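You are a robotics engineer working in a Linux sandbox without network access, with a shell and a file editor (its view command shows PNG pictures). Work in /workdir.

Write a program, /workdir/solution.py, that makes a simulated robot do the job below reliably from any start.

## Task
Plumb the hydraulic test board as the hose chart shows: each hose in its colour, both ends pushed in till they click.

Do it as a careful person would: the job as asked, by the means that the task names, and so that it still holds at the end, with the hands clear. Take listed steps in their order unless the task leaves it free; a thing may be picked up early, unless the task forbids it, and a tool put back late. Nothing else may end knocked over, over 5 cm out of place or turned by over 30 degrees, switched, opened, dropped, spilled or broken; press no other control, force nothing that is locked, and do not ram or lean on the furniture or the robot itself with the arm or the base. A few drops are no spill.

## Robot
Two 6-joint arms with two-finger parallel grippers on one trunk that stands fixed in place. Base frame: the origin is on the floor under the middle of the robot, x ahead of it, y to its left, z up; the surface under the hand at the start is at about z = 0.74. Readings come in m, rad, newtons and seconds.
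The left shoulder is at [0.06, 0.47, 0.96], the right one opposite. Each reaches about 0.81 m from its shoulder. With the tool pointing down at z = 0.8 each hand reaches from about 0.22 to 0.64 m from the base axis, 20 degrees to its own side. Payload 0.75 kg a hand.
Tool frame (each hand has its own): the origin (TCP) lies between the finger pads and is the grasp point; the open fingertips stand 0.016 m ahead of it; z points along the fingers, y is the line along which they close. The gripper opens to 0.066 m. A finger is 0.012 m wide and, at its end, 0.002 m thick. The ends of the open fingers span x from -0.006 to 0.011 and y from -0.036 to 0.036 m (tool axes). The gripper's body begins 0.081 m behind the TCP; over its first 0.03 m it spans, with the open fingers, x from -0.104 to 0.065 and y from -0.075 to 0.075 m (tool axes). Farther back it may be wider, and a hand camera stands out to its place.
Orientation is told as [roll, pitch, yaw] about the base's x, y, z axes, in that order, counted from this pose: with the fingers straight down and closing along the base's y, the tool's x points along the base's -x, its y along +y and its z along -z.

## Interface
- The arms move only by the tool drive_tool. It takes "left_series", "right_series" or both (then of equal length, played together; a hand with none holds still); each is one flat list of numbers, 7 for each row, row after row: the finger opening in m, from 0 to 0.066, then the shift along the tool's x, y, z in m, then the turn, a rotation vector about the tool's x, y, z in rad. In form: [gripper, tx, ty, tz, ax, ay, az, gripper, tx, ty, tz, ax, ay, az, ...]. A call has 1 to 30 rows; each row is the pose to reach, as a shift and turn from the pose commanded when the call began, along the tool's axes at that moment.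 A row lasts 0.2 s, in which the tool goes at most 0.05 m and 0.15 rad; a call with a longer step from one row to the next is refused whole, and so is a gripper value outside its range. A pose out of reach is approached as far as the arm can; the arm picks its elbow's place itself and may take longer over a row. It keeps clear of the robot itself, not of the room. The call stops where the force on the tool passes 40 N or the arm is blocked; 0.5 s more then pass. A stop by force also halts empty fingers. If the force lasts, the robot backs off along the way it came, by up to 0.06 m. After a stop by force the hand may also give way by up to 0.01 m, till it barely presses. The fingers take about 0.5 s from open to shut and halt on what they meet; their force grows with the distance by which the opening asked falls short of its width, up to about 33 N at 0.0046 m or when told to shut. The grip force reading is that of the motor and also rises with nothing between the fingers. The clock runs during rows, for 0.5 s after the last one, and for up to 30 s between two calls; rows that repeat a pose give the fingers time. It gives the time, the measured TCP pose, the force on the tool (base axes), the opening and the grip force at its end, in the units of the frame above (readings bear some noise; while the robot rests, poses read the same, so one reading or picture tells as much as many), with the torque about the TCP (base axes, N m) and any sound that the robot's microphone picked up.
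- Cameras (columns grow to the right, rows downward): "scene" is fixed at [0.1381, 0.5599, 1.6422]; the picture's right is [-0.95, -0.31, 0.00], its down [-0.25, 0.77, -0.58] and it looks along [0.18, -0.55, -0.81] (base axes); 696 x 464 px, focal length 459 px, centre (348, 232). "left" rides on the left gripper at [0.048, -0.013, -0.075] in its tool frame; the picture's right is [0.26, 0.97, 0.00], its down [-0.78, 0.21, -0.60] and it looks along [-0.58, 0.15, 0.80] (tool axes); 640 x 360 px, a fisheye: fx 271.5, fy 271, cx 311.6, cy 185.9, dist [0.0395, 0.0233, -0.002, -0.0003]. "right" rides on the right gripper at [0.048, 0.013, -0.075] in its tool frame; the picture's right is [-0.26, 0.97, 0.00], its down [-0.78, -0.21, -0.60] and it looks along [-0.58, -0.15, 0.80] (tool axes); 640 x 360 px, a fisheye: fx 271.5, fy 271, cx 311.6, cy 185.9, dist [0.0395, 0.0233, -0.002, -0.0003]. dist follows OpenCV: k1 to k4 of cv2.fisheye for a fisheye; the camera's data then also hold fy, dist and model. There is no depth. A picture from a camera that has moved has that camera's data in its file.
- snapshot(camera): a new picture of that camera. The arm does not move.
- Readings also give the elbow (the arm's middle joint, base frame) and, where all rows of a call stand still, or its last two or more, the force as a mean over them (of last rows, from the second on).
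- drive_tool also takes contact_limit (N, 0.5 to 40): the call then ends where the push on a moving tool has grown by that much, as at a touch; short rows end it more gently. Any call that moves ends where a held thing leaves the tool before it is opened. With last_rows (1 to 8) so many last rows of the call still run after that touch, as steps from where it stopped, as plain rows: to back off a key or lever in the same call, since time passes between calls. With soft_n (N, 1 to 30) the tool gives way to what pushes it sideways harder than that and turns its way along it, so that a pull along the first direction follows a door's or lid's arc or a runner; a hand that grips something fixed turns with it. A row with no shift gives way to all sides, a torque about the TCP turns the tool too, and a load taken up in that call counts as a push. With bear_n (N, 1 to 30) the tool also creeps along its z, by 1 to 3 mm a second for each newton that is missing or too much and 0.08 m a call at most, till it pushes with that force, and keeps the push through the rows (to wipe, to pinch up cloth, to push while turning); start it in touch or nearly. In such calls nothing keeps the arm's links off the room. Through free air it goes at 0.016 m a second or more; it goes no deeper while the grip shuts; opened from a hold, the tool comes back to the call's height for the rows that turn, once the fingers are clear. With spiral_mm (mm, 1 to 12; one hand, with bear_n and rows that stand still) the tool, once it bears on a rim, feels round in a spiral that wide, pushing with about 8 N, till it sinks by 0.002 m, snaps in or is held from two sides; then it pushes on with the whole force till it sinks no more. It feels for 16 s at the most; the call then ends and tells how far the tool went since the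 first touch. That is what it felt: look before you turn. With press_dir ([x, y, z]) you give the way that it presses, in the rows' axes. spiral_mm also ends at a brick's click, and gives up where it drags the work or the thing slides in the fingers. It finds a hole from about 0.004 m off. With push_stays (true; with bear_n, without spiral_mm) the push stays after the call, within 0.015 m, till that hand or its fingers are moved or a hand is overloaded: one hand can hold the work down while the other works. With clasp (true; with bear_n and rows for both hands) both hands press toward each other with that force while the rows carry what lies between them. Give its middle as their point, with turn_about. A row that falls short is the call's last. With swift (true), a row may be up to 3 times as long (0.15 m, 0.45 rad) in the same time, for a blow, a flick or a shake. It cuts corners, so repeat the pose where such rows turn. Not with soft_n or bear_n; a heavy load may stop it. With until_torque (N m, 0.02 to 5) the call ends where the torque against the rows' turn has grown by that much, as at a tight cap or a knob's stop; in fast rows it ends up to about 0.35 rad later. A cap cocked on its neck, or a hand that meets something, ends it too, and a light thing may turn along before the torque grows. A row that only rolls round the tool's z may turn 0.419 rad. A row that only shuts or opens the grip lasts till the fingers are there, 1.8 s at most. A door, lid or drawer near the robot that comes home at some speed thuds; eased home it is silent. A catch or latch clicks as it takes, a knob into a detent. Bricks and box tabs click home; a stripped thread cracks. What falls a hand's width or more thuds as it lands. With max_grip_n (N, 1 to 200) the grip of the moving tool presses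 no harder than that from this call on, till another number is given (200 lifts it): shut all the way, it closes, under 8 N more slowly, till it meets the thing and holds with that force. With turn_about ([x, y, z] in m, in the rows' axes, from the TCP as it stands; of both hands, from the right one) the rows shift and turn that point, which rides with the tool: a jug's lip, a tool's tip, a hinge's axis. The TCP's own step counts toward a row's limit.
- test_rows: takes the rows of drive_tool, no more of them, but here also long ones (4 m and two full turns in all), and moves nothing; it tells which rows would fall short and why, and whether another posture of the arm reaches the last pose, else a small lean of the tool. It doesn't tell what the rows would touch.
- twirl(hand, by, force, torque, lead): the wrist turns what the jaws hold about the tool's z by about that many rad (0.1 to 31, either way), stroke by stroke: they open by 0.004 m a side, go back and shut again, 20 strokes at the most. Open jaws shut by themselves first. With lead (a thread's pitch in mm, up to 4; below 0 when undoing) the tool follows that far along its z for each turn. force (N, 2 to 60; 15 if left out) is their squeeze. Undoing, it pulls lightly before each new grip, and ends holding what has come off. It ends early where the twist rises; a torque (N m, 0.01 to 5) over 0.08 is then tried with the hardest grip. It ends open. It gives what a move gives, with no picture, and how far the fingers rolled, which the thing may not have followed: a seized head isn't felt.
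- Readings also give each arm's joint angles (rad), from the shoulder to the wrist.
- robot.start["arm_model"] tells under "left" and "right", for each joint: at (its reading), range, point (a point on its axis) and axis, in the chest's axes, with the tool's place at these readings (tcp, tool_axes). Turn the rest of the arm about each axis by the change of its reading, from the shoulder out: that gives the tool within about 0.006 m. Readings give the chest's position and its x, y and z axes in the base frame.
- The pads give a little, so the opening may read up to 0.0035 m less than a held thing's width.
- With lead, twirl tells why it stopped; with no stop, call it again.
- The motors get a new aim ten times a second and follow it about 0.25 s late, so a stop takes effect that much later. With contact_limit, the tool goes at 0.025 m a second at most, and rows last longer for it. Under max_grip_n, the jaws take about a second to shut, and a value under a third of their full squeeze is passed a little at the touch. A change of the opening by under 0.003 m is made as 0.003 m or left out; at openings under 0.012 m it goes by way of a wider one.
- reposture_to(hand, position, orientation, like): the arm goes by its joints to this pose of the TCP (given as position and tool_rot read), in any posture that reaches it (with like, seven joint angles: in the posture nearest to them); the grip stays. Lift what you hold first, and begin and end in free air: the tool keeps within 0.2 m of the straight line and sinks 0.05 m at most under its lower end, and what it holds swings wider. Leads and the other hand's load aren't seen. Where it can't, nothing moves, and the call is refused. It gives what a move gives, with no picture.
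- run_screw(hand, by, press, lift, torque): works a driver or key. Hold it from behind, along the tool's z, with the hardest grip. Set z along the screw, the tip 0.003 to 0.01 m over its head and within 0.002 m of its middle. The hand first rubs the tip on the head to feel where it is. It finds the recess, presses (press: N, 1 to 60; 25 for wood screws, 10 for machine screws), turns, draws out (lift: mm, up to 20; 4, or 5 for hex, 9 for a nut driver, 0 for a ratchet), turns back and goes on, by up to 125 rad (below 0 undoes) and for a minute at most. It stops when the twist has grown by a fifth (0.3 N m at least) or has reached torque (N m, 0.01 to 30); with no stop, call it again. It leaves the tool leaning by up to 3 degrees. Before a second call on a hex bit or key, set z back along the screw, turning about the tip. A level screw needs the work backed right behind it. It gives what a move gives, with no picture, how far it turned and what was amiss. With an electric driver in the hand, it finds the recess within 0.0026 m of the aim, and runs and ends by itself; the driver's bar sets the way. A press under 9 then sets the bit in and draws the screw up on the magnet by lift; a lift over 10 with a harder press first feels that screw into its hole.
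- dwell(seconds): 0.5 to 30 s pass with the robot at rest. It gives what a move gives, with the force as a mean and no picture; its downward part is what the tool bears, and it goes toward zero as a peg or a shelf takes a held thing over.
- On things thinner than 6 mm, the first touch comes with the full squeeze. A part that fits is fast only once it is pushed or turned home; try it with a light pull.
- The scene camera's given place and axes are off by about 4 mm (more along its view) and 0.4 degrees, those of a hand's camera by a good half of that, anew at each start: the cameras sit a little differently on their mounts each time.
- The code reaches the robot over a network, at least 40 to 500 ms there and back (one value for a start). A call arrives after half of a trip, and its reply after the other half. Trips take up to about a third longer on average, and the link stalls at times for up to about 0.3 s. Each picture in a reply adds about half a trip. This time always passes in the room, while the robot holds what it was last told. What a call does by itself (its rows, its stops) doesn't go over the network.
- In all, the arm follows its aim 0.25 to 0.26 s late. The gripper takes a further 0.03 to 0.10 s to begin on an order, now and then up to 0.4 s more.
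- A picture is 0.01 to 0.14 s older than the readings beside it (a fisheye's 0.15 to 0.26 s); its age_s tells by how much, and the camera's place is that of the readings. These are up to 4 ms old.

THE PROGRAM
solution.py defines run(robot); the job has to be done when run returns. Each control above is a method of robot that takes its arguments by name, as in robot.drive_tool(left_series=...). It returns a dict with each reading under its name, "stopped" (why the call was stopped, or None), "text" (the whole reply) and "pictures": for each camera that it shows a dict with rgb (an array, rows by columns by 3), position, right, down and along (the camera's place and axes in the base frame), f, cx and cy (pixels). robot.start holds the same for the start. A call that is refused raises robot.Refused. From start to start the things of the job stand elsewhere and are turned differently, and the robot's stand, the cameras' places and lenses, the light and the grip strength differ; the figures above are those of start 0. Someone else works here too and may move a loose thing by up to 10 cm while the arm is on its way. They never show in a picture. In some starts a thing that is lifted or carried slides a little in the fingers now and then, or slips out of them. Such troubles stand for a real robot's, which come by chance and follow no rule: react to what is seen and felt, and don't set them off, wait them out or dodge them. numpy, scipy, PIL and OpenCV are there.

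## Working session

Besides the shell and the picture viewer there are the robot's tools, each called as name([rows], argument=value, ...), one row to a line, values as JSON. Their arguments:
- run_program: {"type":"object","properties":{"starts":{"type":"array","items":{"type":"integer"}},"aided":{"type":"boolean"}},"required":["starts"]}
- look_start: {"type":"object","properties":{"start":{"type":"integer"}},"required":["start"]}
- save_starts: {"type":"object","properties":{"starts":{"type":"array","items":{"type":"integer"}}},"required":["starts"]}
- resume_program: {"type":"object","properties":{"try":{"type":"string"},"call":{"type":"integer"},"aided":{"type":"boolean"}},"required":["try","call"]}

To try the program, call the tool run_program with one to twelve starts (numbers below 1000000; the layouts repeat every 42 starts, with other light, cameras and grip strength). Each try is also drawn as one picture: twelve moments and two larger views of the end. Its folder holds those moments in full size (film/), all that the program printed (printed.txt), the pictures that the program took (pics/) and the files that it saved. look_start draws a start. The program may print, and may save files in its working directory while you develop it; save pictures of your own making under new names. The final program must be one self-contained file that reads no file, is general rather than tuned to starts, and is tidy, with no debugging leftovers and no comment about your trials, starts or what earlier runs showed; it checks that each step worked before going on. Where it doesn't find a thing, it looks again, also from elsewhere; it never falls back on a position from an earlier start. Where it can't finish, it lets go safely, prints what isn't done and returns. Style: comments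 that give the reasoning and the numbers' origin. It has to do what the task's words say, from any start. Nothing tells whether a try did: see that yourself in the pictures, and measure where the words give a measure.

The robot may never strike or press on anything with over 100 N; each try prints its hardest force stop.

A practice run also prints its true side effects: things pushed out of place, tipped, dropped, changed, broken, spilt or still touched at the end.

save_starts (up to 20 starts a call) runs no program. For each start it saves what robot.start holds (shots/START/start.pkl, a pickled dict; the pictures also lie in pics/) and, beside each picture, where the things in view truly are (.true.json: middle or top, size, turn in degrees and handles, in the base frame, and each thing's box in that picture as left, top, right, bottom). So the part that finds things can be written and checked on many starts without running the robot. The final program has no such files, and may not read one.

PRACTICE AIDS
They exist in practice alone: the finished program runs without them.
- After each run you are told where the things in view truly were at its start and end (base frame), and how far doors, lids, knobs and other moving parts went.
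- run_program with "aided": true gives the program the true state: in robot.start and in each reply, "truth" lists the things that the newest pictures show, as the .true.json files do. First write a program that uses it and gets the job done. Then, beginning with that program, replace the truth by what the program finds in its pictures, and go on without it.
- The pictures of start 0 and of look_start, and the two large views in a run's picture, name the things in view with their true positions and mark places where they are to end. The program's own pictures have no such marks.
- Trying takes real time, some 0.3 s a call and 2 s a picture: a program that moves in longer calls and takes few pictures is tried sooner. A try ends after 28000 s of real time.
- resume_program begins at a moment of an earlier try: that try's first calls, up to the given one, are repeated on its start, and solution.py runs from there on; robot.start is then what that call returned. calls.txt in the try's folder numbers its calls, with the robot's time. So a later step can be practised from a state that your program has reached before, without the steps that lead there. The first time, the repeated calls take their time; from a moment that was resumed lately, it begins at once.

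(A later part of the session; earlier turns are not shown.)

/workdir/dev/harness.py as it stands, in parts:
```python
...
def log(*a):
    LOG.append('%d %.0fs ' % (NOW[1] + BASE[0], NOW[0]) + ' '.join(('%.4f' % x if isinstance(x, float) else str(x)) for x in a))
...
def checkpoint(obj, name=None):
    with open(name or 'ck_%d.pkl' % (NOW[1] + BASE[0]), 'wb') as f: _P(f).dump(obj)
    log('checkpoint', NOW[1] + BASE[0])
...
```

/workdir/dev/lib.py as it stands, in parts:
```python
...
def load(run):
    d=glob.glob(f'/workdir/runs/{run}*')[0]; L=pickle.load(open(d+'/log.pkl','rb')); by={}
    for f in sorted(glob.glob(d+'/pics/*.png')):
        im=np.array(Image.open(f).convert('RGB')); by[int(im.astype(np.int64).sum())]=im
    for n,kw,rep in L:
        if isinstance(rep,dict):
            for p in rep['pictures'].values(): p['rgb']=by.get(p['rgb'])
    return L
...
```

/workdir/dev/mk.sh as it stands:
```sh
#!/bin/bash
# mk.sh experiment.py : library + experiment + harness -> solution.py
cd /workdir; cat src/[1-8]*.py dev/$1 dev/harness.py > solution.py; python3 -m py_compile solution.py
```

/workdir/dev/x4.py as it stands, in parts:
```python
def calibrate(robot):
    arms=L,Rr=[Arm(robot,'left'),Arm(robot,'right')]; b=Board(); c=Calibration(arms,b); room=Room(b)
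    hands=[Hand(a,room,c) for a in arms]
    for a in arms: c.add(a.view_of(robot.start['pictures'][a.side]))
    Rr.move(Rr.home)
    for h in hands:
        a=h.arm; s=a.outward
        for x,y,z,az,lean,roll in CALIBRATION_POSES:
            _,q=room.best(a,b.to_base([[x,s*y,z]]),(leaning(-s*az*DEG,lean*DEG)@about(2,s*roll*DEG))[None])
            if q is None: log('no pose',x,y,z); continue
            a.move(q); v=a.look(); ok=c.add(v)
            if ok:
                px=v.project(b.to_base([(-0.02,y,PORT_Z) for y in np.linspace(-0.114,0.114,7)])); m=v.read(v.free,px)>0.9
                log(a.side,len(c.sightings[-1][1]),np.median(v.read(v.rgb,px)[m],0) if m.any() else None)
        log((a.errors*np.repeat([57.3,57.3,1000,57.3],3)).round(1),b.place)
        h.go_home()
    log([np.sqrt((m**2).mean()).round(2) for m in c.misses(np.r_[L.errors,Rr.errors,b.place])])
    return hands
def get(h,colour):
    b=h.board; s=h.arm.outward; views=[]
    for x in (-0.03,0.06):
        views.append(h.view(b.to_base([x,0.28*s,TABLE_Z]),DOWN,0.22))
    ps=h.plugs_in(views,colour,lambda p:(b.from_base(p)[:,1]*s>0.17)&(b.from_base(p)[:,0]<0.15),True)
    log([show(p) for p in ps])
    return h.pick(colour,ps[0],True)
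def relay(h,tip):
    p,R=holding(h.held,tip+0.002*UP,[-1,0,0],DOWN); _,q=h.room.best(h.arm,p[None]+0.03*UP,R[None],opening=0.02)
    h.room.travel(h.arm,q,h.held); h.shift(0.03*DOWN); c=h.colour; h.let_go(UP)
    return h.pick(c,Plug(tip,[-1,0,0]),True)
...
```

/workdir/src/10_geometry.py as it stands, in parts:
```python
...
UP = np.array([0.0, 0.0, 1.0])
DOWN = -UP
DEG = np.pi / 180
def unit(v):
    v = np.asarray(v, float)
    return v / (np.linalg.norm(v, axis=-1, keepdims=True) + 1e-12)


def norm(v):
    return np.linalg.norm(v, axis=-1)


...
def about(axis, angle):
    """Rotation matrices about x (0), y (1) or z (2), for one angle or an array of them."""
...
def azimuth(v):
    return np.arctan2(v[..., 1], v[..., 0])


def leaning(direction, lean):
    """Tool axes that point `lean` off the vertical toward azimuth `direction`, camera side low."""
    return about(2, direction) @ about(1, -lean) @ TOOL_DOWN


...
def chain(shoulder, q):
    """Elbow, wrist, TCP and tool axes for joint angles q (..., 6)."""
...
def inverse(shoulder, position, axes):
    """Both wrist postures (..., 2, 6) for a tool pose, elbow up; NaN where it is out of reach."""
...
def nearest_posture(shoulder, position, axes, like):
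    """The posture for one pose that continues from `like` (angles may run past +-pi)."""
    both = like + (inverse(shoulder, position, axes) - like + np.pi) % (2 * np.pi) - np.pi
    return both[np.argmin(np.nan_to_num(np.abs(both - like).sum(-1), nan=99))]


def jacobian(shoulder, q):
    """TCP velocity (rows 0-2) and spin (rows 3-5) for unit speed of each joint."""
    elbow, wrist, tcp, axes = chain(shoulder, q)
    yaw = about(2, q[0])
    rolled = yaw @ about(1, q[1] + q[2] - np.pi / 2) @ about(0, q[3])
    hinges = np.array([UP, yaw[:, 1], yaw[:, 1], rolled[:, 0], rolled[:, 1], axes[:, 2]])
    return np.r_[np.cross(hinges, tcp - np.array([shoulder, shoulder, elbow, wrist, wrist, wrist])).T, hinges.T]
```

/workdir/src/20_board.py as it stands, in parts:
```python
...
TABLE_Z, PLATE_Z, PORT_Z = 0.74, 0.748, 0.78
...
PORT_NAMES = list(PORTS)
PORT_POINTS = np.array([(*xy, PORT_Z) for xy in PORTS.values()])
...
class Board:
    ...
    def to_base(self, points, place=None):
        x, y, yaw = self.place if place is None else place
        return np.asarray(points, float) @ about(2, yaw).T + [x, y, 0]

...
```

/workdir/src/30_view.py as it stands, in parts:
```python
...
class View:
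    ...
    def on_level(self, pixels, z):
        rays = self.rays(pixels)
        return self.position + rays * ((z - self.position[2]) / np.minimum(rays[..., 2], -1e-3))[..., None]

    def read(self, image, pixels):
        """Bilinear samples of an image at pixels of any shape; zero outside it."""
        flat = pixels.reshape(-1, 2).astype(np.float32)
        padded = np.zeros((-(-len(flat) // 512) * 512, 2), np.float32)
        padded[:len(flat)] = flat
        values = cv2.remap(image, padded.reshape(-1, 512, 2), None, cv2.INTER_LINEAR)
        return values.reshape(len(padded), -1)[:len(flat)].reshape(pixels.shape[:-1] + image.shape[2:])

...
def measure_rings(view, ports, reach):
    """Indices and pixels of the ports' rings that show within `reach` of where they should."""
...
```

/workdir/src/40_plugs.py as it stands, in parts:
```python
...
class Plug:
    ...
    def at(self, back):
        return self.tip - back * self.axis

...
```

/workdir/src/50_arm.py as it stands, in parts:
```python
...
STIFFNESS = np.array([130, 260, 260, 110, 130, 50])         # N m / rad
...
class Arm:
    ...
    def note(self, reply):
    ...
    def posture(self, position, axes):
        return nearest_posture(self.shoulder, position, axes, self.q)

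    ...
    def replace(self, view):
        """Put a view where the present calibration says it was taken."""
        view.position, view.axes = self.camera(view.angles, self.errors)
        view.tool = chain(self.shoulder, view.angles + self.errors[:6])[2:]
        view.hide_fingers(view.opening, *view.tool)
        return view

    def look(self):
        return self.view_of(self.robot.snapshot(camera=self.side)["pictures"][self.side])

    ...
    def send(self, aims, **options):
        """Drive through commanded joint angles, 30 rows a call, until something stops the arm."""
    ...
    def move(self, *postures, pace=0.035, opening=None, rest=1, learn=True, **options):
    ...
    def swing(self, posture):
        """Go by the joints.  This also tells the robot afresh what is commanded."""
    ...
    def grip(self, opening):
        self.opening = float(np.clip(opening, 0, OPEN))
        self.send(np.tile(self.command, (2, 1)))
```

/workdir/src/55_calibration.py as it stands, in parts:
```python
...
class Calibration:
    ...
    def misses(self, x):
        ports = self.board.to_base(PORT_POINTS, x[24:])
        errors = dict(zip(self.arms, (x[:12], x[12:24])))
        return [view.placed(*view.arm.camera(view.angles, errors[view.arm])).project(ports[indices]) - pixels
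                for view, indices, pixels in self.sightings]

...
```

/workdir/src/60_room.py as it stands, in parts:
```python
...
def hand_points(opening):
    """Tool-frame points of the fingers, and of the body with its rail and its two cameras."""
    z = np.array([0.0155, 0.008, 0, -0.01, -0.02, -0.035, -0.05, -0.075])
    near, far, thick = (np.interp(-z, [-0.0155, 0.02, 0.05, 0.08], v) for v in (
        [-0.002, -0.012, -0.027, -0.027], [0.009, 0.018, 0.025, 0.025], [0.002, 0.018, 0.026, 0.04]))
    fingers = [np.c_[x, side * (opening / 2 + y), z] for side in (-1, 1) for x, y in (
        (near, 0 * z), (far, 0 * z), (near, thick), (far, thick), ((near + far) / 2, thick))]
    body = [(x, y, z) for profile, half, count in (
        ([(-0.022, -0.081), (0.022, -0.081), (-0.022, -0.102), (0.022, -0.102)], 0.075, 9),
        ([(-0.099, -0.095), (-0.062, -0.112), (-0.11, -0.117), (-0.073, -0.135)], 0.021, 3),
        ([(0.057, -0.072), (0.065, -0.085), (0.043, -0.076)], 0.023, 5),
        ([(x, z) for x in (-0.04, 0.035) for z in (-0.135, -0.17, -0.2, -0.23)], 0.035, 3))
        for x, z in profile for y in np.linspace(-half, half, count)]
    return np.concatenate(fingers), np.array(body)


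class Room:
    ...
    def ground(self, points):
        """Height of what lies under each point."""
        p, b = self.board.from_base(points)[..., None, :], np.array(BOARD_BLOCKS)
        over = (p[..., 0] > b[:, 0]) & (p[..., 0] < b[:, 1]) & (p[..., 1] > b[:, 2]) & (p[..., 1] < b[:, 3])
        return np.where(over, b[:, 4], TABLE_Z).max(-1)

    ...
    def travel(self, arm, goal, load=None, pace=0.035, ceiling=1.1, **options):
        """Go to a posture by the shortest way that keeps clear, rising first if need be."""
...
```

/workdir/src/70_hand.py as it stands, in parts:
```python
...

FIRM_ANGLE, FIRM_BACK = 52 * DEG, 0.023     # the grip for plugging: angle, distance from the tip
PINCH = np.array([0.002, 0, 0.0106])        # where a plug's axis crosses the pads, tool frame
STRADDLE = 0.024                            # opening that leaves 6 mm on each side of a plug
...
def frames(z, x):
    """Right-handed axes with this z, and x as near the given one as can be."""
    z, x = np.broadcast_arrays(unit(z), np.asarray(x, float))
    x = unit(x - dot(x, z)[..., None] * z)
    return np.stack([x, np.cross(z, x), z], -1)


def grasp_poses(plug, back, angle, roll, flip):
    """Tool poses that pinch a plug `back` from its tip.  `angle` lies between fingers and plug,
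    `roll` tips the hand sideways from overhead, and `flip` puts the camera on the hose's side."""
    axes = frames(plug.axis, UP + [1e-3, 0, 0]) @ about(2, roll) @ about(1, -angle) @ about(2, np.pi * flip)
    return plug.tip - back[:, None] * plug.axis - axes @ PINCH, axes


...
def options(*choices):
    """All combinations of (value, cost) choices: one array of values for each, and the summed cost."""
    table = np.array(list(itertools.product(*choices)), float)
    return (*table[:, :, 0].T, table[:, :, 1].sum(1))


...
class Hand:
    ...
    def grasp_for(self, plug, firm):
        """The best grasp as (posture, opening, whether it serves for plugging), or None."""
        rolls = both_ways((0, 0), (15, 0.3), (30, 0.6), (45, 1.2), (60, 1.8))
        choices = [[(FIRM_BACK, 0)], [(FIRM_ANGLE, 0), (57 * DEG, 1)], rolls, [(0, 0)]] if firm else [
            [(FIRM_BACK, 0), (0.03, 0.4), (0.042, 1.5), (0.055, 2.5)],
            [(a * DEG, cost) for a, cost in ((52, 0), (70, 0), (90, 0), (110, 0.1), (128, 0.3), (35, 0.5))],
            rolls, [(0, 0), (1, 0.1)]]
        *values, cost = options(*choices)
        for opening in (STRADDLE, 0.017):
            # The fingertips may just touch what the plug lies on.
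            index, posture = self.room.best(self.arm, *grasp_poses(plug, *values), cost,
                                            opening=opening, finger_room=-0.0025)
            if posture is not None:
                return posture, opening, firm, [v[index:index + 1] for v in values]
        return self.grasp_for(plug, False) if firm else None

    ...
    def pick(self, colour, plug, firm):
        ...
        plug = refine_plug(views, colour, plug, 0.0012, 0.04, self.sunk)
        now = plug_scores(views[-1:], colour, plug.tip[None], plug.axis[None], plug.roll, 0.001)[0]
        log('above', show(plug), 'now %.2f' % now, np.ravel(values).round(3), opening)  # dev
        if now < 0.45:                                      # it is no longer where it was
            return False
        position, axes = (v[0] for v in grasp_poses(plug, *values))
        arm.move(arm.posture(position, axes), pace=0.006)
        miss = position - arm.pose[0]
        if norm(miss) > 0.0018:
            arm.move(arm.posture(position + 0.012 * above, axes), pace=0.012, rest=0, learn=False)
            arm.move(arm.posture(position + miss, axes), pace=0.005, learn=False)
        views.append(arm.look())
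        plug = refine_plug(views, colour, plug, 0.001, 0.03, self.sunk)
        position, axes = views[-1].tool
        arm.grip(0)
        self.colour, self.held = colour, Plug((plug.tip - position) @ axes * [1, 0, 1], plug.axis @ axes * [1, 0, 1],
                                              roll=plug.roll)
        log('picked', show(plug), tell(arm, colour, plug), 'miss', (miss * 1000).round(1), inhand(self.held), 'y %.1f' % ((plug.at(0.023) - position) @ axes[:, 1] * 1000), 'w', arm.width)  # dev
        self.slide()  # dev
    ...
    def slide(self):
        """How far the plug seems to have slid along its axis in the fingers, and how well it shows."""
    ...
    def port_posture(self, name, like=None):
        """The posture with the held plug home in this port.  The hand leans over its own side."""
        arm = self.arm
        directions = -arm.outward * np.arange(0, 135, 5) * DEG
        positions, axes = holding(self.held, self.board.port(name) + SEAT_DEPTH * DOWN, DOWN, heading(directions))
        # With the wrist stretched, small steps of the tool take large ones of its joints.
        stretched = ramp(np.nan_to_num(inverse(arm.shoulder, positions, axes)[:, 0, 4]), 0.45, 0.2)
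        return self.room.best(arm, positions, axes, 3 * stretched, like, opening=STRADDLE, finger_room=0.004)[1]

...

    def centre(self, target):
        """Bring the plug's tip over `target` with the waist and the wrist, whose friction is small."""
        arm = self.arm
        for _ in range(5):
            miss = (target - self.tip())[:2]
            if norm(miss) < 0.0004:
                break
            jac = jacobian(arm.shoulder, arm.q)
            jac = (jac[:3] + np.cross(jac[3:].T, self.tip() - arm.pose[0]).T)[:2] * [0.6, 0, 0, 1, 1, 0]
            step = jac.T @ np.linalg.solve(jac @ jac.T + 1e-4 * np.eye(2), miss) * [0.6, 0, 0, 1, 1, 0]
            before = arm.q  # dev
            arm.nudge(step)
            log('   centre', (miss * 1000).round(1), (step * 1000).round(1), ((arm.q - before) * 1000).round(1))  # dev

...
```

```bash
cd /workdir; grep -h -E "TRIAL|TROUBLE|picked|Error" runs/020_start*/log.txt | cut -c1-200; tail -n 12 runs/020_start1/log.txt runs/020_start3/log.txt | cut -c1-220
```

```text
42 102s picked mid [0.246  0.2208 0.7447] az -179 dip 0 s 0.75 [true [ 3.  -1.8  1.3] dip 0] miss [-1.1  0.  -2.3] theta 52.4 back 24.6 n -2.0 y -0.3 w 0.0121
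65 133s TRIAL P (0, 0) e -1.1 -1.0 0.8 OK tip -1.2 1.2 -8.9 2 0.0121 None
76 149s TRIAL 2 (1.5, 0) e -0.2 -0.3 1.2 FAIL tip 6.2 1.3 0.5 6 0.0121 None
94 186s picked mid [0.2671 0.225  0.7453] az -134 dip 0 s 0.77 [true [ 2.9 -2.   1.7] dip 0] miss [-1.5  0.4 -1.6] theta 51.2 back 23.3 n -1.3 y -0.8 w 0.0110
107 208s TRIAL pump (-1.5, 0) e 0.2 0.2 3.5 FAIL tip 1.1 -0.4 -1.0 7 0.0106 None
124 242s picked mid [0.2654 0.2222 0.7454] az -136 dip 0 s 0.77 [true [ 2.6 -2.2  1.6] dip 0] miss [-0.5  0.2 -1.8] theta 52.0 back 22.6 n -1.5 y -0.6 w 0.0106
137 263s TRIAL boom base (0, 1.5) e -0.6 -0.3 1.8 OK tip 1.2 0.7 -9.4 1 0.0106 None
162 312s picked mid [0.2725 0.2119 0.7442] az -28 dip 0 s 0.75 [true [ 3.5 -1.9  1.8] dip 0] miss [-0.8 -0.4 -6.1] theta -110.2 back 24.2 n 3.9 y -1.6 w 0.0194
42 92s picked mid [ 0.4372 -0.3375  0.7441] az 175 dip 0 s 0.73 [true [-3.2  0.5  1.9] dip 0] miss [-1.4 -1.  -3.1] theta 51.7 back 20.1 n -2.9 y 2.4 w 0.0121
42 93s picked mid [0.35   0.1942 0.7457] az -178 dip -0 s 0.82 [true [-4.   0.8  0.3] dip 0] miss [-1.   0.9 -5. ] theta 51.7 back 24.1 n -3.4 y 0.5 w 0.0122
64 119s TRIAL 2 (0, 0) e 0.1 0.1 2.9 OK tip -0.4 0.1 -8.7 2 0.0122 None
77 136s TRIAL pump (1.5, 0) e -1.0 0.9 6.1 FAIL tip -4.1 3.4 -14.5 56 0.0107 stopped in row 8 (left hand): the force on the tool passed its limit at 40 N (the readings are from after the stop); the co
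103 185s picked mid [0.335  0.1617 0.7468] az -96 dip -2 s 0.83 [true [-4.   1.3  0.2] dip 0] miss [-2.3  1.6 -1.2] theta 51.9 back 24.3 n -1.4 y -1.2 w 0.0107
117 206s TRIAL boom base (-1.5, 0) e -0.6 1.7 1.9 FAIL tip 0.6 3.2 0.1 1 0.0107 None
142 248s picked mid [0.2731 0.1573 0.7441] az -81 dip 1 s 0.75 [true [-4.1  0.7  1.9] dip 0] miss [ 0.5 -2.1 -2.9] theta -110.1 back 21.1 n 3.0 y 0.0 w 0.0122
42 90s picked mid [ 0.4174 -0.3185  0.7443] az -174 dip -0 s 0.74 [true [-2.4  3.5  1.7] dip 0] miss [-0.  -0.6 -2.4] theta 52.2 back 23.1 n -3.1 y 1.5 w 0.0221
40 85s picked mid [0.3907 0.2776 0.7458] az 174 dip 0 s 0.77 [true [ 5.3 -2.6  0.2] dip 0] miss [-0.2 -0.3 -1.5] theta 51.9 back 23.5 n -1.5 y -0.2 w 0.0122
63 109s TRIAL pump (0, 0) e -0.0 0.1 3.4 OK tip -0.2 -0.2 -8.9 3 0.0122 None
73 121s TRIAL boom base (1.5, 0) e -0.0 0.4 2.6 FAIL tip 5.7 2.1 0.6 16 0.0106 None
88 149s picked mid [0.3135 0.2679 0.7537] az 117 dip 40 s 0.70 [true [ 5.5 -2.9 -0.7] dip 41] miss [-0.1  0.7 -0.4] theta 51.6 back 24.0 n 0.1 y 0.6 w 0.0114
99 162s TRIAL P (-1.5, 0) e 0.1 -0.1 3.9 OK tip -2.2 0.1 -9.8 2 0.0106 None
108 174s TRIAL 2 (0, 1.5) e 0.2 -0.1 2.9 FAIL tip 0.6 0.4 -6.6 5 0.0106 None
123 200s picked mid [0.3129 0.277  0.75  ] az 134 dip 23 s 0.76 [true [ 5.1 -2.  -1. ] dip 25] miss [ 0.5 -1.1 -0.1] theta 52.2 back 22.3 n -0.6 y -0.0 w 0.0120
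132 212s TRIAL pump (0, 0) e 0.2 0.1 3.9 OK tip -0.2 0.0 -10.4 1 0.0106 None
140 222s TRIAL boom base (2.5, 0) e -0.0 -0.1 4.1 FAIL tip 8.0 0.4 -1.9 1 0.0106 None
155 249s picked mid [0.3237 0.2726 0.749 ] az 150 dip 21 s 0.79 [true [ 5.3 -2.6  0. ] dip 22] miss [ 0.1 -0.6  0.9] theta 52.1 back 22.6 n 0.6 y -0.3 w 0.0122
167 265s TRIAL P (-2.5, 0) e -0.2 -0.3 2.2 FAIL tip -0.5 -0.0 -4.8 3 0.0122 None
182 290s picked mid [0.3095 0.2685 0.751 ] az 148 dip 28 s 0.74 [true [ 5.5 -2.5 -1. ] dip 29] miss [-0.8 -0.  -0.2] theta 51.5 back 23.5 n 0.1 y -0.3 w 0.0120
192 303s TRIAL 2 (0, -2.5) e 0.1 -0.3 2.8 OK tip 0.4 0.0 -9.1 2 0.0120 None
207 330s picked mid [0.3185 0.2748 0.7486] az 133 dip 18 s 0.79 [true [ 5.5 -2.8 -0.6] dip 18] miss [-0.8 -0.6 -0. ] theta 51.5 back 23.4 n -0.0 y -0.8 w 0.0120
42 89s picked mid [ 0.3336 -0.2104  0.7447] az 177 dip 2 s 0.78 [true [-2.6 -0.6  1.3] dip 0] miss [-0.7 -1.  -3.3] theta 51.7 back 22.6 n -2.6 y 2.3 w 0.0122
62 110s TRIAL bucket rod (0, 0) e -0.1 -0.3 1.3 OK tip 2.3 -0.9 -9.0 2 0.0119 None
73 123s TRIAL stick base (1.5, 0) e 0.3 0.0 4.0 OK tip 2.0 -0.8 -10.4 1 0.0118 None
90 152s picked mid [ 0.2696 -0.141   0.749 ] az 123 dip 22 s 0.57 [true [ 1.4  5.  -1. ] dip 19] miss [-5.5 -0.  -5.5] theta 51.4 back 23.0 n -6.6 y 0.6 w 0.0210
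IndexError: list index out of range
==> runs/020_start1/log.txt <==
52 102s hang 90 [(array([-6., -2., 17.]), 1), (array([  54.,    0., -184.]), 1)]
53 102s hang 90 [(array([-6., -2., 17.]), 1), (array([  52.,    0., -185.]), 1)]
54 102s    slide -0.1 score 0.58 [true [-6.2 -1.8 -1.1] dip 89]
54 102s no posture 6
54 102s no posture 4
54 102s no posture bucket rod
54 102s no posture stick base
54 102s no posture 6
54 102s no posture 4
54 102s no posture bucket rod
54 102s no posture stick base
54 102s real 219 cpu 5

==> runs/020_start3/log.txt <==
22 57s right 8 [126. 119. 113.]
24 61s right 10 [203. 196. 190.]
26 68s right 8 [146. 141. 139.]
26 68s [-1.1 -0.3  0.5  1.2 -0.5  0.2 -0.6  0.4 -3.9  0.3  0.1 -0. ] [ 0.3556 -0.0384 -0.0128]
27 71s [np.float64(0.16), np.float64(0.07), np.float64(0.08), np.float64(0.21), np.float64(0.25), np.float64(0.19), np.float64(0.18), np.float64(0.36), np.float64(0.11), np.float64(0.22), np.float64(0.39), np.float64(0.1
27 71s checkpoint 27
31 75s ['mid [ 0.4176 -0.3185  0.7448] az -174 dip -1 s 0.72', 'mid [ 0.4328 -0.3176  0.7459] az 3 dip 0 s 0.22']
35 81s close look mid [ 0.4176 -0.3181  0.7455] az -174 dip 1 s 0.67 [true [-2.6  3.1  0.5] dip 0]
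37 84s above mid [ 0.4175 -0.3184  0.7445] az -175 dip 0 s 0.69 now 0.79 [0.023 0.908 0.    0.   ] 0.0240
42 90s picked mid [ 0.4174 -0.3185  0.7443] az -174 dip -0 s 0.74 [true [-2.4  3.5  1.7] dip 0] miss [-0.  -0.6 -2.4] theta 52.2 back 23.1 n -3.1 y 1.5 w 0.0221
43 90s    slide 0.2 score 0.75 [true [-2.   3.9  1.5] dip 0]
45 94s real 189 cpu 5
```

```bash
cd /workdir; for k in 2 4 5; do echo == $k; grep -E -B3 -A1 "TRIAL" runs/020_start$k/log.txt | grep -v centre | grep -v '^--' | cut -c1-150; done
```

```text
== 2
62 116s    slide 0.4 score 0.56 [true [-2.3  0.6 -0.6] dip 90]
64 119s    slide 0.3 score 0.51 [true [-2.5  0.1 -0.3] dip 88]
64 119s TRIAL 2 (0, 0) e 0.1 0.1 2.9 OK tip -0.4 0.1 -8.7 2 0.0122 None
66 121s    slide 0.8 score 0.41 [true [-2.8 -2.  -0.9] dip 76]
75 133s    slide 4.5 score 0.23 [true [-1.9 -3.2 -0.9] dip 75]
77 136s    slide -6.3 score 0.23 [true [-2.3 -3.3  8.6] dip 34]
77 136s TRIAL pump (1.5, 0) e -1.0 0.9 6.1 FAIL tip -4.1 3.4 -14.5 56 0.0107 stopped in row 8 (left hand): the force on the tool passed its limit at 4
79 139s    slide -9.6 score 0.30 [true [-2.7 -3.3  8.6] dip 34]
115 203s    slide 0.2 score 0.54 [true [-2.5  3.5  0.2] dip 89]
117 206s    slide -0.1 score 0.52 [true [-2.8  3.6  0.1] dip 89]
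117 206s TRIAL boom base (-1.5, 0) e -0.6 1.7 1.9 FAIL tip 0.6 3.2 0.1 1 0.0107 None
119 209s    slide -0.2 score 0.58 [true [-2.5  3.9  0.9] dip 89]
== 4
61 106s    slide -0.2 score 0.51 [true [ 6.5 -2.7 -0.6] dip 88]
63 109s    slide 0.7 score 0.25 [true [ 6.1 -2.4 -0.4] dip 87]
63 109s TRIAL pump (0, 0) e -0.0 0.1 3.4 OK tip -0.2 -0.2 -8.9 3 0.0122 None
65 111s    slide 9.0 score 0.28 [true [ 7.5 -4.8 -1.9] dip 76]
71 118s    slide 1.5 score 0.45 [true [ 7.7 -5.6 -1.7] dip 76]
73 121s    slide 1.1 score 0.47 [true [ 7.7 -4.8 -1.6] dip 74]
73 121s TRIAL boom base (1.5, 0) e -0.0 0.4 2.6 FAIL tip 5.7 2.1 0.6 16 0.0106 None
75 124s    slide 1.1 score 0.29 [true [ 6.9 -4.8 -1.2] dip 74]
97 159s    slide -0.2 score 0.57 [true [ 7.  -3.2 -0.1] dip 89]
99 162s    slide -0.9 score 0.47 [true [ 7.8 -4.8  0.5] dip 88]
99 162s TRIAL P (-1.5, 0) e 0.1 -0.1 3.9 OK tip -2.2 0.1 -9.8 2 0.0106 None
101 165s    slide -0.6 score 0.54 [true [ 7.6 -4.  -0.6] dip 88]
106 170s    slide -1.1 score 0.48 [true [ 7.  -4.4  1. ] dip 89]
108 174s    slide -1.9 score 0.47 [true [ 6.7 -3.5  1.4] dip 85]
108 174s TRIAL 2 (0, 1.5) e 0.2 -0.1 2.9 FAIL tip 0.6 0.4 -6.6 5 0.0106 None
110 176s    slide -1.7 score 0.50 [true [ 6.9 -3.9  0.6] dip 85]
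130 209s    slide -0.6 score 0.50 [true [ 7.2 -3.4  0.1] dip 89]
132 212s    slide -1.3 score 0.38 [true [ 6.5 -3.5  1. ] dip 89]
132 212s TRIAL pump (0, 0) e 0.2 0.1 3.9 OK tip -0.2 0.0 -10.4 1 0.0106 None
134 215s    slide -1.7 score 0.52 [true [ 7.2 -3.   0.1] dip 87]
136 217s boom base az -60 q [-0.66  0.56  2.04  0.75 -0.45 -0.46] rings [('4', (-1.2), (0.4)), ('boom base', (-0.3), (0.0)), ('boom rod', (0.1), (-0.1
138 220s    slide -1.5 score 0.50 [true [ 6.7 -4.   0.9] dip 87]
140 222s    slide -2.3 score 0.48 [true [ 6.2 -2.9  1.7] dip 89]
140 222s TRIAL boom base (2.5, 0) e -0.0 -0.1 4.1 FAIL tip 8.0 0.4 -1.9 1 0.0106 None
142 225s    slide -2.3 score 0.52 [true [ 6.2 -3.8  1.4] dip 89]
165 262s    slide 0.2 score 0.53 [true [ 5.9 -2.9 -0.2] dip 89]
167 265s    slide -0.2 score 0.55 [true [ 6.1 -2.3 -0.4] dip 87]
167 265s TRIAL P (-2.5, 0) e -0.2 -0.3 2.2 FAIL tip -0.5 -0.0 -4.8 3 0.0122 None
169 267s    slide 0.1 score 0.56 [true [ 6.5 -2.1 -0.5] dip 86]
190 300s    slide -0.1 score 0.57 [true [ 6.8 -3.1 -0.1] dip 89]
192 303s    slide 0.1 score 0.49 [true [ 6.  -2.7  0.1] dip 88]
192 303s TRIAL 2 (0, -2.5) e 0.1 -0.3 2.8 OK tip 0.4 0.0 -9.1 2 0.0120 None
194 306s    slide -0.0 score 0.51 [true [ 7.6 -4.3 -0.3] dip 83]
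== 5
60 107s    slide -0.2 score 0.54 [true [-5.3 -1.5 -0.6] dip 85]
62 110s    slide -0.0 score 0.52 [true [-4.6 -1.2 -0.6] dip 88]
62 110s TRIAL bucket rod (0, 0) e -0.1 -0.3 1.3 OK tip 2.3 -0.9 -9.0 2 0.0119 None
64 112s    slide -0.5 score 0.58 [true [-4.5 -1.3 -0.4] dip 89]
71 120s    slide -0.4 score 0.58 [true [-4.6 -2.   0.6] dip 88]
73 123s    slide -0.4 score 0.50 [true [-5.  -1.7  1.1] dip 89]
73 123s TRIAL stick base (1.5, 0) e 0.3 0.0 4.0 OK tip 2.0 -0.8 -10.4 1 0.0118 None
75 126s    slide -0.6 score 0.51 [true [-3.6 -1.8  0.2] dip 86]
```

```bash
cd /workdir; cat > dev/t4.py <<'EOF'
import pickle,sys,numpy as np
np.set_printoptions(precision=4,suppress=True,linewidth=200)
L=pickle.load(open(sys.argv[1]+'/log.pkl','rb'))
for k in range(int(sys.argv[2]),int(sys.argv[3])):
    n,kw,rep=L[k]
    if n=='drive_tool':
        s=[x for x in kw if x.endswith('series')][0]; side=s.split('_')[0]; r=np.reshape(kw[s],(-1,7))
        print(k,side,len(r),r[-1].round(4),rep[side+'_position'],rep[side+'_ft_force'],rep[side+'_gripper_width'],rep[side+'_grip_force'],rep['stopped'],[l for l in rep['text'].split('\n') if 'heard' in l])
    else: print(k,n,rep if isinstance(rep,str) else '')
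EOF
python3 dev/t4.py runs/020_start3 36 46;python3 dev/t4.py runs/020_start2 36 46; python3 dev/t4.py runs/020_start0 36 46;  python3 dev/t4.py runs/020_start4 36 43
```

```text
36 right 6 [ 0.024   0.0129  0.0021  0.0221 -0.259   0.2599 -0.2581] [0.4301, -0.3132, 0.7771] [-14.8, -4.9, 2.3] 0.0241 0.0 None []
37 snapshot 
38 right 6 [ 0.024  -0.0162  0.      0.0213 -0.0048  0.01    0.0025] [0.4287, -0.3132, 0.7537] [-11.9, -3.3, 10.0] 0.0244 0.6 None []
39 right 1 [ 0.024   0.0112 -0.0018 -0.0139  0.0071 -0.0037  0.0087] [0.4282, -0.3146, 0.7586] [14.7, 6.6, -9.2] 0.0241 0.2 None []
40 right 3 [ 0.024  -0.0131  0.0014  0.0168 -0.007   0.0042 -0.0086] [0.4294, -0.3153, 0.7535] [-16.3, -6.5, 16.8] 0.0241 0.0 None []
41 snapshot 
42 right 2 [0. 0. 0. 0. 0. 0. 0.] [0.4297, -0.3159, 0.7537] [-1.3, 0.0, 1.2] 0.0221 0.6 stopped in row 1 (right hand): the force on the tool passed its limit at 40 N (the readings are from after the stop); the commanded pose is now the measured one []
43 snapshot 
44 right 2 [0.024 0.    0.    0.    0.    0.    0.   ] [0.4298, -0.3161, 0.7538] [-1.4, -0.6, 0.5] 0.0241 0.0 None []
45 right 4 [ 0.024   0.0259  0.0003 -0.0402 -0.0133 -0.0255  0.006 ] [0.4329, -0.315, 0.7933] [15.3, 6.7, -7.1] 0.0241 0.1 None []
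36 left 8 [ 0.024   0.0076 -0.0152  0.0279 -0.055   0.381  -0.668 ] [0.3618, 0.1969, 0.7828] [-11.6, 6.2, 3.3] 0.0241 0.0 None []
37 snapshot 
38 left 6 [ 0.024  -0.0169 -0.      0.0186  0.0107 -0.0074  0.0025] [0.3629, 0.1956, 0.7636] [-12.0, 7.4, 13.8] 0.0246 1.9 None []
39 left 1 [ 0.024   0.0134 -0.     -0.0148 -0.0029 -0.0072 -0.0051] [0.3616, 0.1969, 0.7683] [12.9, -7.6, -7.7] 0.0241 0.1 None []
40 left 4 [ 0.024  -0.0177  0.0019  0.0203 -0.0001  0.0003  0.0041] [0.3626, 0.1963, 0.7622] [-10.5, 9.8, 22.7] 0.0249 2.6 None []
41 snapshot 
42 left 2 [0. 0. 0. 0. 0. 0. 0.] [0.3636, 0.1981, 0.7619] [-6.1, 6.9, 23.3] 0.0122 29.8 None []
43 snapshot 
44 left 4 [ 0.      0.0302 -0.0016 -0.0376  0.0053  0.0005 -0.0139] [0.3632, 0.1985, 0.7885] [13.0, -7.0, -8.7] 0.0122 29.6 None []
45 left 12 [ 0.      0.2622  0.0016 -0.2258 -0.0669 -0.7875  0.0576] [0.3137, 0.2148, 1.1322] [-0.6, -0.5, -8.1] 0.0122 30.3 None []
36 left 11 [ 0.024   0.0088 -0.0181  0.0318 -0.0769  0.3628 -0.6646] [0.2678, 0.2088, 0.7838] [-0.7, 0.8, 3.0] 0.0239 0.0 None []
37 snapshot 
38 left 6 [ 0.024  -0.0134  0.006   0.0225 -0.0087 -0.0041 -0.0129] [0.2661, 0.2106, 0.7609] [5.3, -1.9, 7.9] 0.0238 0.1 None []
39 left 1 [ 0.024   0.01   -0.0024 -0.0157  0.0052 -0.0129  0.0081] [0.2664, 0.2111, 0.7697] [6.8, -5.1, -8.6] 0.0239 0.0 None []
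40 left 4 [ 0.024  -0.0111  0.0029  0.0189 -0.0051  0.0109 -0.0123] [0.2667, 0.211, 0.7609] [-3.8, 5.6, 18.6] 0.0239 0.1 None []
41 snapshot 
42 left 2 [0. 0. 0. 0. 0. 0. 0.] [0.2667, 0.2112, 0.7609] [0.0, 2.9, 18.5] 0.0121 32.8 None []
43 snapshot 
44 left 4 [ 0.      0.0236 -0.0028 -0.0351  0.0137 -0.0058  0.0142] [0.2667, 0.2116, 0.7895] [8.0, -5.3, -8.0] 0.0121 33.0 None []
45 left 12 [ 0.      0.1858  0.0248 -0.2938 -0.0092 -0.762   0.1249] [0.3022, 0.2631, 1.1315] [1.7, -0.3, -6.7] 0.0121 32.8 None []
36 left 6 [ 0.024   0.0196 -0.0249  0.026  -0.3329  0.2468 -0.0693] [0.4089, 0.269, 0.7753] [-13.9, 6.7, 3.7] 0.024 0.0 None []
37 snapshot 
38 left 6 [ 0.024  -0.0144  0.0021  0.0246 -0.0026 -0.013   0.0027] [0.4088, 0.27, 0.7518] [3.1, -1.5, 8.9] 0.024 0.1 None []
39 snapshot 
40 left 2 [0. 0. 0. 0. 0. 0. 0.] [0.4096, 0.2726, 0.7515] [3.3, 0.9, 8.7] 0.0122 32.9 None []
41 snapshot 
42 left 4 [ 0.      0.022   0.002  -0.0338  0.0034 -0.0075 -0.0046] [0.4072, 0.2735, 0.7757] [12.8, -5.4, -8.7] 0.0122 33.6 None []
```

```bash
cd /workdir; cat > dev/x5.py <<'EOF'
def run(robot):
    k=int(os.getcwd().split('start')[-1]); a=Arm(robot,'left' if k!=5 else 'right'); s=a.outward
    q=inverse(a.shoulder,np.array([0.36,0.1*s,0.9]),leaning(-s*80*DEG,52*DEG))[1]; log(q)
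    a.swing(q); c0=a.command.copy(); log('lag',((a.read-a.command)*1000).round(1))
    for d in [4,8,12,16,20,24,28,30,31,32,30,28,26,24,22,20,16,12,8,4,0,-4,-6,-8,-6,-4,-2,0,4,8]:
        a.send((c0+d/1000)[None]); log(d,((a.read-c0)*1000).round(1),a.force)
    a.note(robot.dwell(seconds=1)); log(((a.read-c0)*1000).round(1),a.force)
EOF
dev/mk.sh x5.py
```

```text
(no output)
```

run_program(starts=[0,5])

```text
start 0: the program ran to its end; ended at 39 s after 32 calls; force stops 0; side effects: none; picture: runs/021_start0/film.png
truly, at the start (base frame, m): red hose middle [0.396, 0.22, 0.743]; red hose end middle [0.249, 0.219, 0.746], turned -89.0 degrees; red hose end middle [0.542, 0.225, 0.746], turned -89.0 degrees; blue hose middle [0.411, -0.287, 0.743]; blue hose end middle [0.265, -0.282, 0.746], turned -91.0 degrees; blue hose end middle [0.558, -0.289, 0.746], turned -91.0 degrees; yellow hose middle [0.399, 0.265, 0.743]; yellow hose end middle [0.253, 0.259, 0.746], turned -89.0 degrees; yellow hose end middle [0.546, 0.267, 0.746], turned -88.0 degrees; yellow hose middle [0.416, -0.337, 0.743]; yellow hose end middle [0.27, -0.341, 0.746], turned -89.0 degrees; yellow hose end middle [0.562, -0.337, 0.746], turned -89.0 degrees; green hose middle [0.461, 0.29, 0.743]; green hose end middle [0.315, 0.306, 0.746], turned -96.0 degrees; green hose end middle [0.606, 0.278, 0.746], turned -96.0 degrees; green hose middle [0.379, -0.196, 0.743]
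truly, at the end (base frame, m): red hose middle [0.396, 0.22, 0.743]; red hose end middle [0.249, 0.219, 0.746], turned -89.0 degrees; red hose end middle [0.542, 0.225, 0.746], turned -89.0 degrees; blue hose middle [0.411, -0.287, 0.743]; blue hose end middle [0.265, -0.282, 0.746], turned -91.0 degrees; blue hose end middle [0.558, -0.289, 0.746], turned -91.0 degrees; yellow hose middle [0.399, 0.265, 0.743]; yellow hose end middle [0.253, 0.259, 0.746], turned -89.0 degrees; yellow hose end middle [0.546, 0.267, 0.746], turned -88.0 degrees; yellow hose middle [0.416, -0.337, 0.743]; yellow hose end middle [0.27, -0.341, 0.746], turned -89.0 degrees; yellow hose end middle [0.562, -0.337, 0.746], turned -89.0 degrees; green hose middle [0.461, 0.29, 0.743]; green hose end middle [0.315, 0.306, 0.746], turned -96.0 degrees; green hose end middle [0.606, 0.278, 0.746], turned -96.0 degrees; green hose middle [0.379, -0.196, 0.743]

start 5: the program ran to its end; ended at 33 s after 32 calls; force stops 0; side effects: none; picture: runs/021_start5/film.png
truly, at the start (base frame, m): red hose middle [0.41, 0.272, 0.743]; red hose end middle [0.264, 0.274, 0.746], turned -90.0 degrees; red hose end middle [0.556, 0.274, 0.746], turned -90.0 degrees; blue hose middle [0.477, -0.221, 0.743]; blue hose end middle [0.331, -0.211, 0.746], turned -93.0 degrees; blue hose end middle [0.623, -0.226, 0.746], turned -93.0 degrees; yellow hose middle [0.38, 0.312, 0.743]; yellow hose end middle [0.233, 0.312, 0.746], turned -91.0 degrees; yellow hose end middle [0.526, 0.308, 0.746], turned -91.0 degrees; yellow hose middle [0.432, -0.268, 0.743]; yellow hose end middle [0.286, -0.264, 0.746], turned -92.0 degrees; yellow hose end middle [0.578, -0.275, 0.746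], turned -92.0 degrees; green hose middle [0.519, 0.377, 0.743]; green hose end middle [0.373, 0.392, 0.746], turned -97.0 degrees; green hose end middle [0.665, 0.37, 0.746], turned -93.0 degrees; green hose middle [0.394, -0.152, 0.743]
truly, at the end (base frame, m): red hose middle [0.41, 0.272, 0.743]; red hose end middle [0.264, 0.274, 0.746], turned -90.0 degrees; red hose end middle [0.556, 0.274, 0.746], turned -90.0 degrees; blue hose middle [0.477, -0.221, 0.743]; blue hose end middle [0.331, -0.211, 0.746], turned -93.0 degrees; blue hose end middle [0.623, -0.226, 0.746], turned -93.0 degrees; yellow hose middle [0.38, 0.312, 0.743]; yellow hose end middle [0.233, 0.312, 0.746], turned -91.0 degrees; yellow hose end middle [0.526, 0.308, 0.746], turned -91.0 degrees; yellow hose middle [0.432, -0.268, 0.743]; yellow hose end middle [0.286, -0.264, 0.746], turned -92.0 degrees; yellow hose end middle [0.578, -0.275, 0.746], turned -92.0 degrees; green hose middle [0.519, 0.377, 0.743]; green hose end middle [0.373, 0.392, 0.746], turned -97.0 degrees; green hose end middle [0.665, 0.37, 0.746], turned -93.0 degrees; green hose middle [0.394, -0.152, 0.743]
```

```bash
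cd /workdir; cat runs/021_start0/log.txt runs/021_start5/log.txt
```

```text
0 0s [-0.6677  0.2586  2.0957  1.6111 -0.5528 -1.1159]
1 3s lag [ 0.6 29.9 -1.1 -0.8 -1.1  6. ]
2 4s 4 [-0.4 26.9 10.  -6.2  6.9 15.5] [ 8.4 -6.1 -5.5]
3 6s 8 [ 4.9 27.1 11.3  8.  11.8  6.3] [ 7.6 -4.4 -4.7]
4 7s 12 [ 8.  27.3 13.9 22.2 12.1  6.6] [ 2.5 -2.1 -3.1]
5 8s 16 [12.1 26.2 16.3 13.1 15.1 16.4] [ 2.1 -2.   1.8]
6 9s 20 [15.2 27.1 21.9 12.  18.8 22.8] [ 3.2 -1.2  1.9]
7 10s 24 [23.  29.3 26.  19.3 22.8 30.7] [ 1.7 -1.3  1.5]
8 12s 28 [26.6 32.5 29.7 21.1 24.8 37.9] [-0.3  1.1  2.7]
9 13s 30 [31.3 35.1 30.7 24.6 26.  40. ] [ 1.3 -1.4  4. ]
10 14s 31 [31.4 36.3 32.  35.6 26.8 29.5] [-1.8  0.2  3.2]
11 15s 32 [32.7 37.9 30.7 41.  25.1 26. ] [-1.9  1.1  2.3]
12 16s 30 [32.  37.3 31.8 42.8 27.2 21.1] [-2.6  2.4  0.9]
13 17s 28 [31.9 37.4 32.1 42.3 27.3 21.6] [ 1.2 -0.6  0.6]
14 18s 26 [29.4 38.  30.6 44.3 26.5 15.8] [-0.2  0.1 -2.2]
15 20s 24 [27.6 37.7 31.5 31.3 25.7 25.3] [ 1.9 -0.2 -1.1]
16 21s 22 [25.3 36.8 32.  27.5 26.2 23.4] [ 1.7 -0.7 -2.4]
17 22s 20 [20.4 37.1 32.1 23.6 27.8 22.4] [ 0.6  1.8 -3.2]
18 23s 16 [16.8 36.3 31.7 19.1 25.7 18. ] [ 0.7  0.1 -6.1]
19 24s 12 [12.4 32.3 30.6 14.2 23.1 12.8] [ 1.4 -0.4 -6.2]
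20 25s 8 [12.2 32.2 20.5 13.7  9.5  5.9] [-0.8 -0.3 -7.7]
21 26s 4 [ 4.8 27.8 17.5  3.6  9.8  6.1] [ 4.2 -2.1 -6. ]
22 27s 0 [ 4.3 25.5 13.8  4.7  2.4  4.8] [ 2.  -1.5 -6.1]
23 28s -4 [-0.  21.8  7.4  1.4  0.1 -7.7] [ 2.9 -2.5 -5.4]
24 29s -6 [ -5.1  20.1   5.    0.6  -0.9 -12.3] [ 0.9 -1.5 -7.1]
25 30s -8 [-6.2 17.4  4.3 -4.5 -5.5 -3. ] [ 1.4 -2.  -4.3]
26 32s -6 [-6.  17.2  3.2  2.4 -6.7 -9.4] [ 1.3 -0.6 -6.3]
27 33s -4 [-5.6 17.6  2.  -2.  -4.7 -4.6] [ 4.  -2.8 -3.4]
28 34s -2 [ -5.3  17.1   2.5 -10.8  -4.1   8.4] [ 5.7 -3.5 -2.1]
29 35s 0 [-5.7 17.4  2.4 -2.7  7.1  0.9] [ 5.  -4.7 -2.4]
30 36s 4 [ 1.7 17.3  3.5  3.2  3.4  5.8] [ 1.4 -3.2 -0.2]
31 37s 8 [ 3.5 17.5  9.2  4.1  8.6  8.2] [ 2.3 -0.8  0.2]
32 39s [ 4.  17.1  9.9  6.8  9.6  7.6] [ 1.2 -1.7  0.7]
32 39s real 41 cpu 0
0 0s [ 0.6677  0.2586  2.0957 -1.6111 -0.5528  1.1159]
1 4s lag [ 1.7 27.6  0.7  4.4  7.2 -7.9]
2 4s 4 [ 1.6 27.5  5.7  7.9  4.8 -7.1] [ 7.5  5.7 -3.2]
3 5s 8 [ 5.2 26.7  7.4  7.8  6.3  8.2] [ 6.1  3.7 -2.1]
4 6s 12 [ 8.4 26.9  9.1  1.1  6.4 17. ] [ 4.8  2.6 -1.1]
5 7s 16 [14.7 26.7 17.3 15.5 15.6 11.9] [5.2 2.7 0.3]
6 8s 20 [18.  26.5 20.1 20.8 17.1 19.2] [0.9 0.1 2.3]
7 9s 24 [21.4 26.8 23.9 19.9 25.  21.2] [2.6 0.6 3.5]
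8 10s 28 [24.3 31.8 27.4 20.9 25.2 34.7] [0.3 0.2 2.4]
9 11s 30 [26.1 34.3 31.2 30.  26.3 24.4] [2.8 0.5 3.5]
10 12s 31 [26.2 34.4 34.7 37.1 27.2 16.5] [ 1.1 -0.5  4.1]
11 13s 32 [26.5 38.1 35.3 33.1 26.5 21.7] [ 0.8 -0.7  3.9]
12 14s 30 [26.5 37.7 34.5 18.6 26.2 35.4] [-1.5 -0.9  1. ]
13 15s 28 [26.5 38.2 34.5 19.1 26.2 34.8] [-3.  -1.4  1.8]
14 16s 26 [26.6 38.2 33.9 22.4 26.7 28.8] [-0.4 -1.2  0.6]
15 16s 24 [26.4 38.  33.8 20.8 26.5 25.6] [-1.   0.1 -0.4]
16 17s 22 [26.5 37.6 33.9 17.9 27.4 25.2] [-3.5 -2.3 -1.9]
17 18s 20 [22.2 38.3 32.  12.5 26.3 26.3] [-2.6 -1.3 -4.3]
18 19s 16 [21.5 37.7 32.1 18.5 26.5 14.7] [-0.6 -0.5 -6.4]
19 20s 12 [13.8 37.5 21.9 -5.  17.3 25.8] [-1.1  0.9 -8. ]
20 21s 8 [10.7 37.2 19.5  7.  11.   7.6] [-0.3  1.3 -8.1]
21 22s 4 [ 7.7 31.3 14.6 -9.3 10.7 18. ] [-0.8  1.1 -6.7]
22 23s 0 [ 5.2 23.  14.3 -7.8 11.9 11.4] [ 0.4  1.1 -8.5]
23 24s -4 [ -0.9  22.3  10.7 -11.3   5.5  -0.9] [-0.1  0.8 -6.9]
24 25s -6 [ -3.5  20.5   6.3 -16.8   1.1   4. ] [-0.6  1.4 -8.2]
25 26s -8 [ -6.5  18.    4.4 -11.2  -3.5  -6.8] [-0.5  0.8 -6.7]
26 26s -6 [ -7.8  17.8   4.2  -9.1  -4.9 -10.5] [ 2.1  1.3 -4.4]
27 27s -4 [ -8.   17.8   3.3 -15.4  -5.9  -2.2] [-0.9 -1.3 -3.8]
28 28s -2 [-4.5 17.1  3.8 -0.6 -5.7 -4.4] [ 2.5  0.4 -2.4]
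29 29s 0 [-4.3 17.2  3.7 -0.7 -5.9 -3. ] [ 3.8  2.  -2.3]
30 30s 4 [ 2.5 15.7  5.5  4.   5.   4.1] [ 4.8  2.4 -1.7]
31 31s 8 [ 7.4 16.8  7.1  6.5  7.1  2.4] [3.1 1.  2.9]
32 33s [ 7.5 17.   8.   6.5  7.6  1.9] [4.  1.3 2.9]
32 33s real 35 cpu 0
```

```bash
cd /workdir; python3 - <<'EOF'
s=open('src/60_room.py').read()
s=s.replace("z = np.array([0.0155, 0.008,","z = np.array([0.016, 0.008,").replace("[-0.0155, 0.02, 0.05, 0.08]","[-0.016, 0.02, 0.05, 0.08]").replace("[-0.002, -0.012, -0.027, -0.027], [0.009, 0.018","[-0.006, -0.012, -0.027, -0.027], [0.01, 0.018")
open('src/60_room.py','w').write(s)
s=open('src/50_arm.py').read()
s=s.replace('''        self.send(np.tile(self.command, (2, 1)))
''','''        # Fingers that scrub on the table can trip the force stop; that also takes the load off.
        if not self.send(np.tile(self.command, (2, 1))):
            self.send(np.tile(self.command, (2, 1)))
''')
open('src/50_arm.py','w').write(s)
s=open('src/70_hand.py').read()
s=s.replace("52 * DEG, 0.023 ","52 * DEG, 0.0235").replace("PINCH = np.array([0.002, 0, 0.0106]) ","PINCH = np.array([0.0, 0, 0.0137])   ")
s=s.replace("def grasp_poses(plug, back, angle, roll, flip):","def grasp_poses(plug, back, angle, roll, flip, deeper):")
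s=s.replace("""    axes = frames(plug.axis, UP + [1e-3, 0, 0]) @ about(2, roll) @ about(1, -angle) @ about(2, np.pi * flip)
    return plug.tip - back[:, None] * plug.axis - axes @ PINCH, axes""","""    rolled = frames(plug.axis, UP + [1e-3, 0, 0]) @ about(2, roll)
    axes = rolled @ about(1, -angle) @ about(2, np.pi * flip)
    return plug.tip - back[:, None] * plug.axis - deeper[:, None] * rolled[..., 0] - axes @ PINCH, axes""")
s=s.replace("""        *values, cost = options(*choices)
        for opening in (STRADDLE, 0.017):
            # The fingertips may just touch what the plug lies on.
""","""        *values, cost = options(*choices, [(0.004, 0), (0.002, 0.2), (0, 0.4)])
        # The fingertips may just touch what the plug lies on, even if it seems to lie a little low.
        body = plug.at(FIRM_BACK)
        low = min(0, body[2] - self.room.ground(body) - 0.006)
        for opening in (STRADDLE, 0.017):
""").replace("finger_room=-0.0025)","finger_room=low - 0.001)")
s=s.replace("""        if norm(miss) > 0.0018:
""","""        if norm(miss[:2]) > 0.002 or not -0.004 < miss[2] < 0.002:
""").replace("arm.posture(position + miss, axes)","arm.posture(position + miss * [0.7, 0.7, 0.4], axes)")
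s=s.replace("opening=STRADDLE, finger_room=0.004)","opening=STRADDLE, finger_room=0.001)").replace("[:, 0, 4]), 0.45, 0.2)","[:, 0, 4]), 0.4, 0.15)")
s=s[:s.index("    def centre(self")]
s+='''    def press(self, steps):
        """Move the plug through rows of (down, load, ahead): metres down, newtons that it may meet,
        and metres the way the fingers point.  Each joint is sent ahead by what it will yield
        under the load, or the hand would veer off and tip the plug over."""
        arm = self.arm
        position, axes = arm.pose
        down, load, ahead = np.array(steps, float).T
        goals = position + np.outer(down, DOWN) + np.outer(ahead, unit(axes[:, 2] * [1, 1, 0]))
        aims = arm.command + arm.aims([arm.q, *[arm.posture(goal, axes) for goal in goals]])
        give = jacobian(arm.shoulder, arm.q).T @ np.r_[DOWN, np.cross(axes @ self.held.tip, DOWN)] / STIFFNESS
        arm.send(aims[1:] - aims[0] + arm.command + np.outer(load, give))
        return "snap" in arm.reply["text"]
'''
open('src/70_hand.py','w').write(s)
s=open('dev/x4.py').read()
s=s[:s.index('def relay')].replace("    Rr.move(Rr.home)\n","    Rr.swing(Rr.home)\n").replace("            a.move(q); v=a.look()","            (a.move if x else a.swing)(q); v=a.look()").replace("log([np.sqrt((m**2).mean()).round(2) for m in c.misses(np.r_[L.errors,Rr.errors,b.place])])","log(np.array([np.sqrt((m**2).mean()) for m in c.misses(np.r_[L.errors,Rr.errors,b.place])]).round(2))")
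open('dev/xd.py','w').write(s)
EOF
cat > dev/x6.py <<'EOF'
def run(robot):
    hands=calibrate(robot); checkpoint(hands)
    k=int(os.getcwd().split('start')[-1]); h=hands[k%2]; arm=h.arm; b=h.board; s=arm.outward
    if not get(h,'red' if s>0 else 'blue'): return
    name={0:'P',4:'boom base',5:'5'}[k]; q=h.port_posture(name); _,_,p,R=chain(arm.shoulder,q); u=unit(R[:,2]*[1,1,0]); v=np.cross(UP,u)
    h.room.travel(arm,nearest_posture(arm.shoulder,p+0.06*UP,R,q),h.held); arm.move(arm.posture(p+0.032*UP,R),pace=0.012)
    sl,sc,view=h.slide(); ports=b.to_base(PORT_POINTS); ii,px=measure_rings(view,ports,0.005); d=(view.on_level(px,PORT_Z)-ports[ii])*1000
    log(name,'az %.0f'%(azimuth(u)/DEG),'q',q.round(2),'rings',[(PORT_NAMES[a],round(x@u,1),round(x@v,1)) for a,x in zip(ii,d)].__repr__().replace('np.float64',''))
    checkpoint((h,name,R))
EOF
cat dev/xd.py dev/x6.py > dev/x.py; dev/mk.sh x.py
```

```text
(no output)
```

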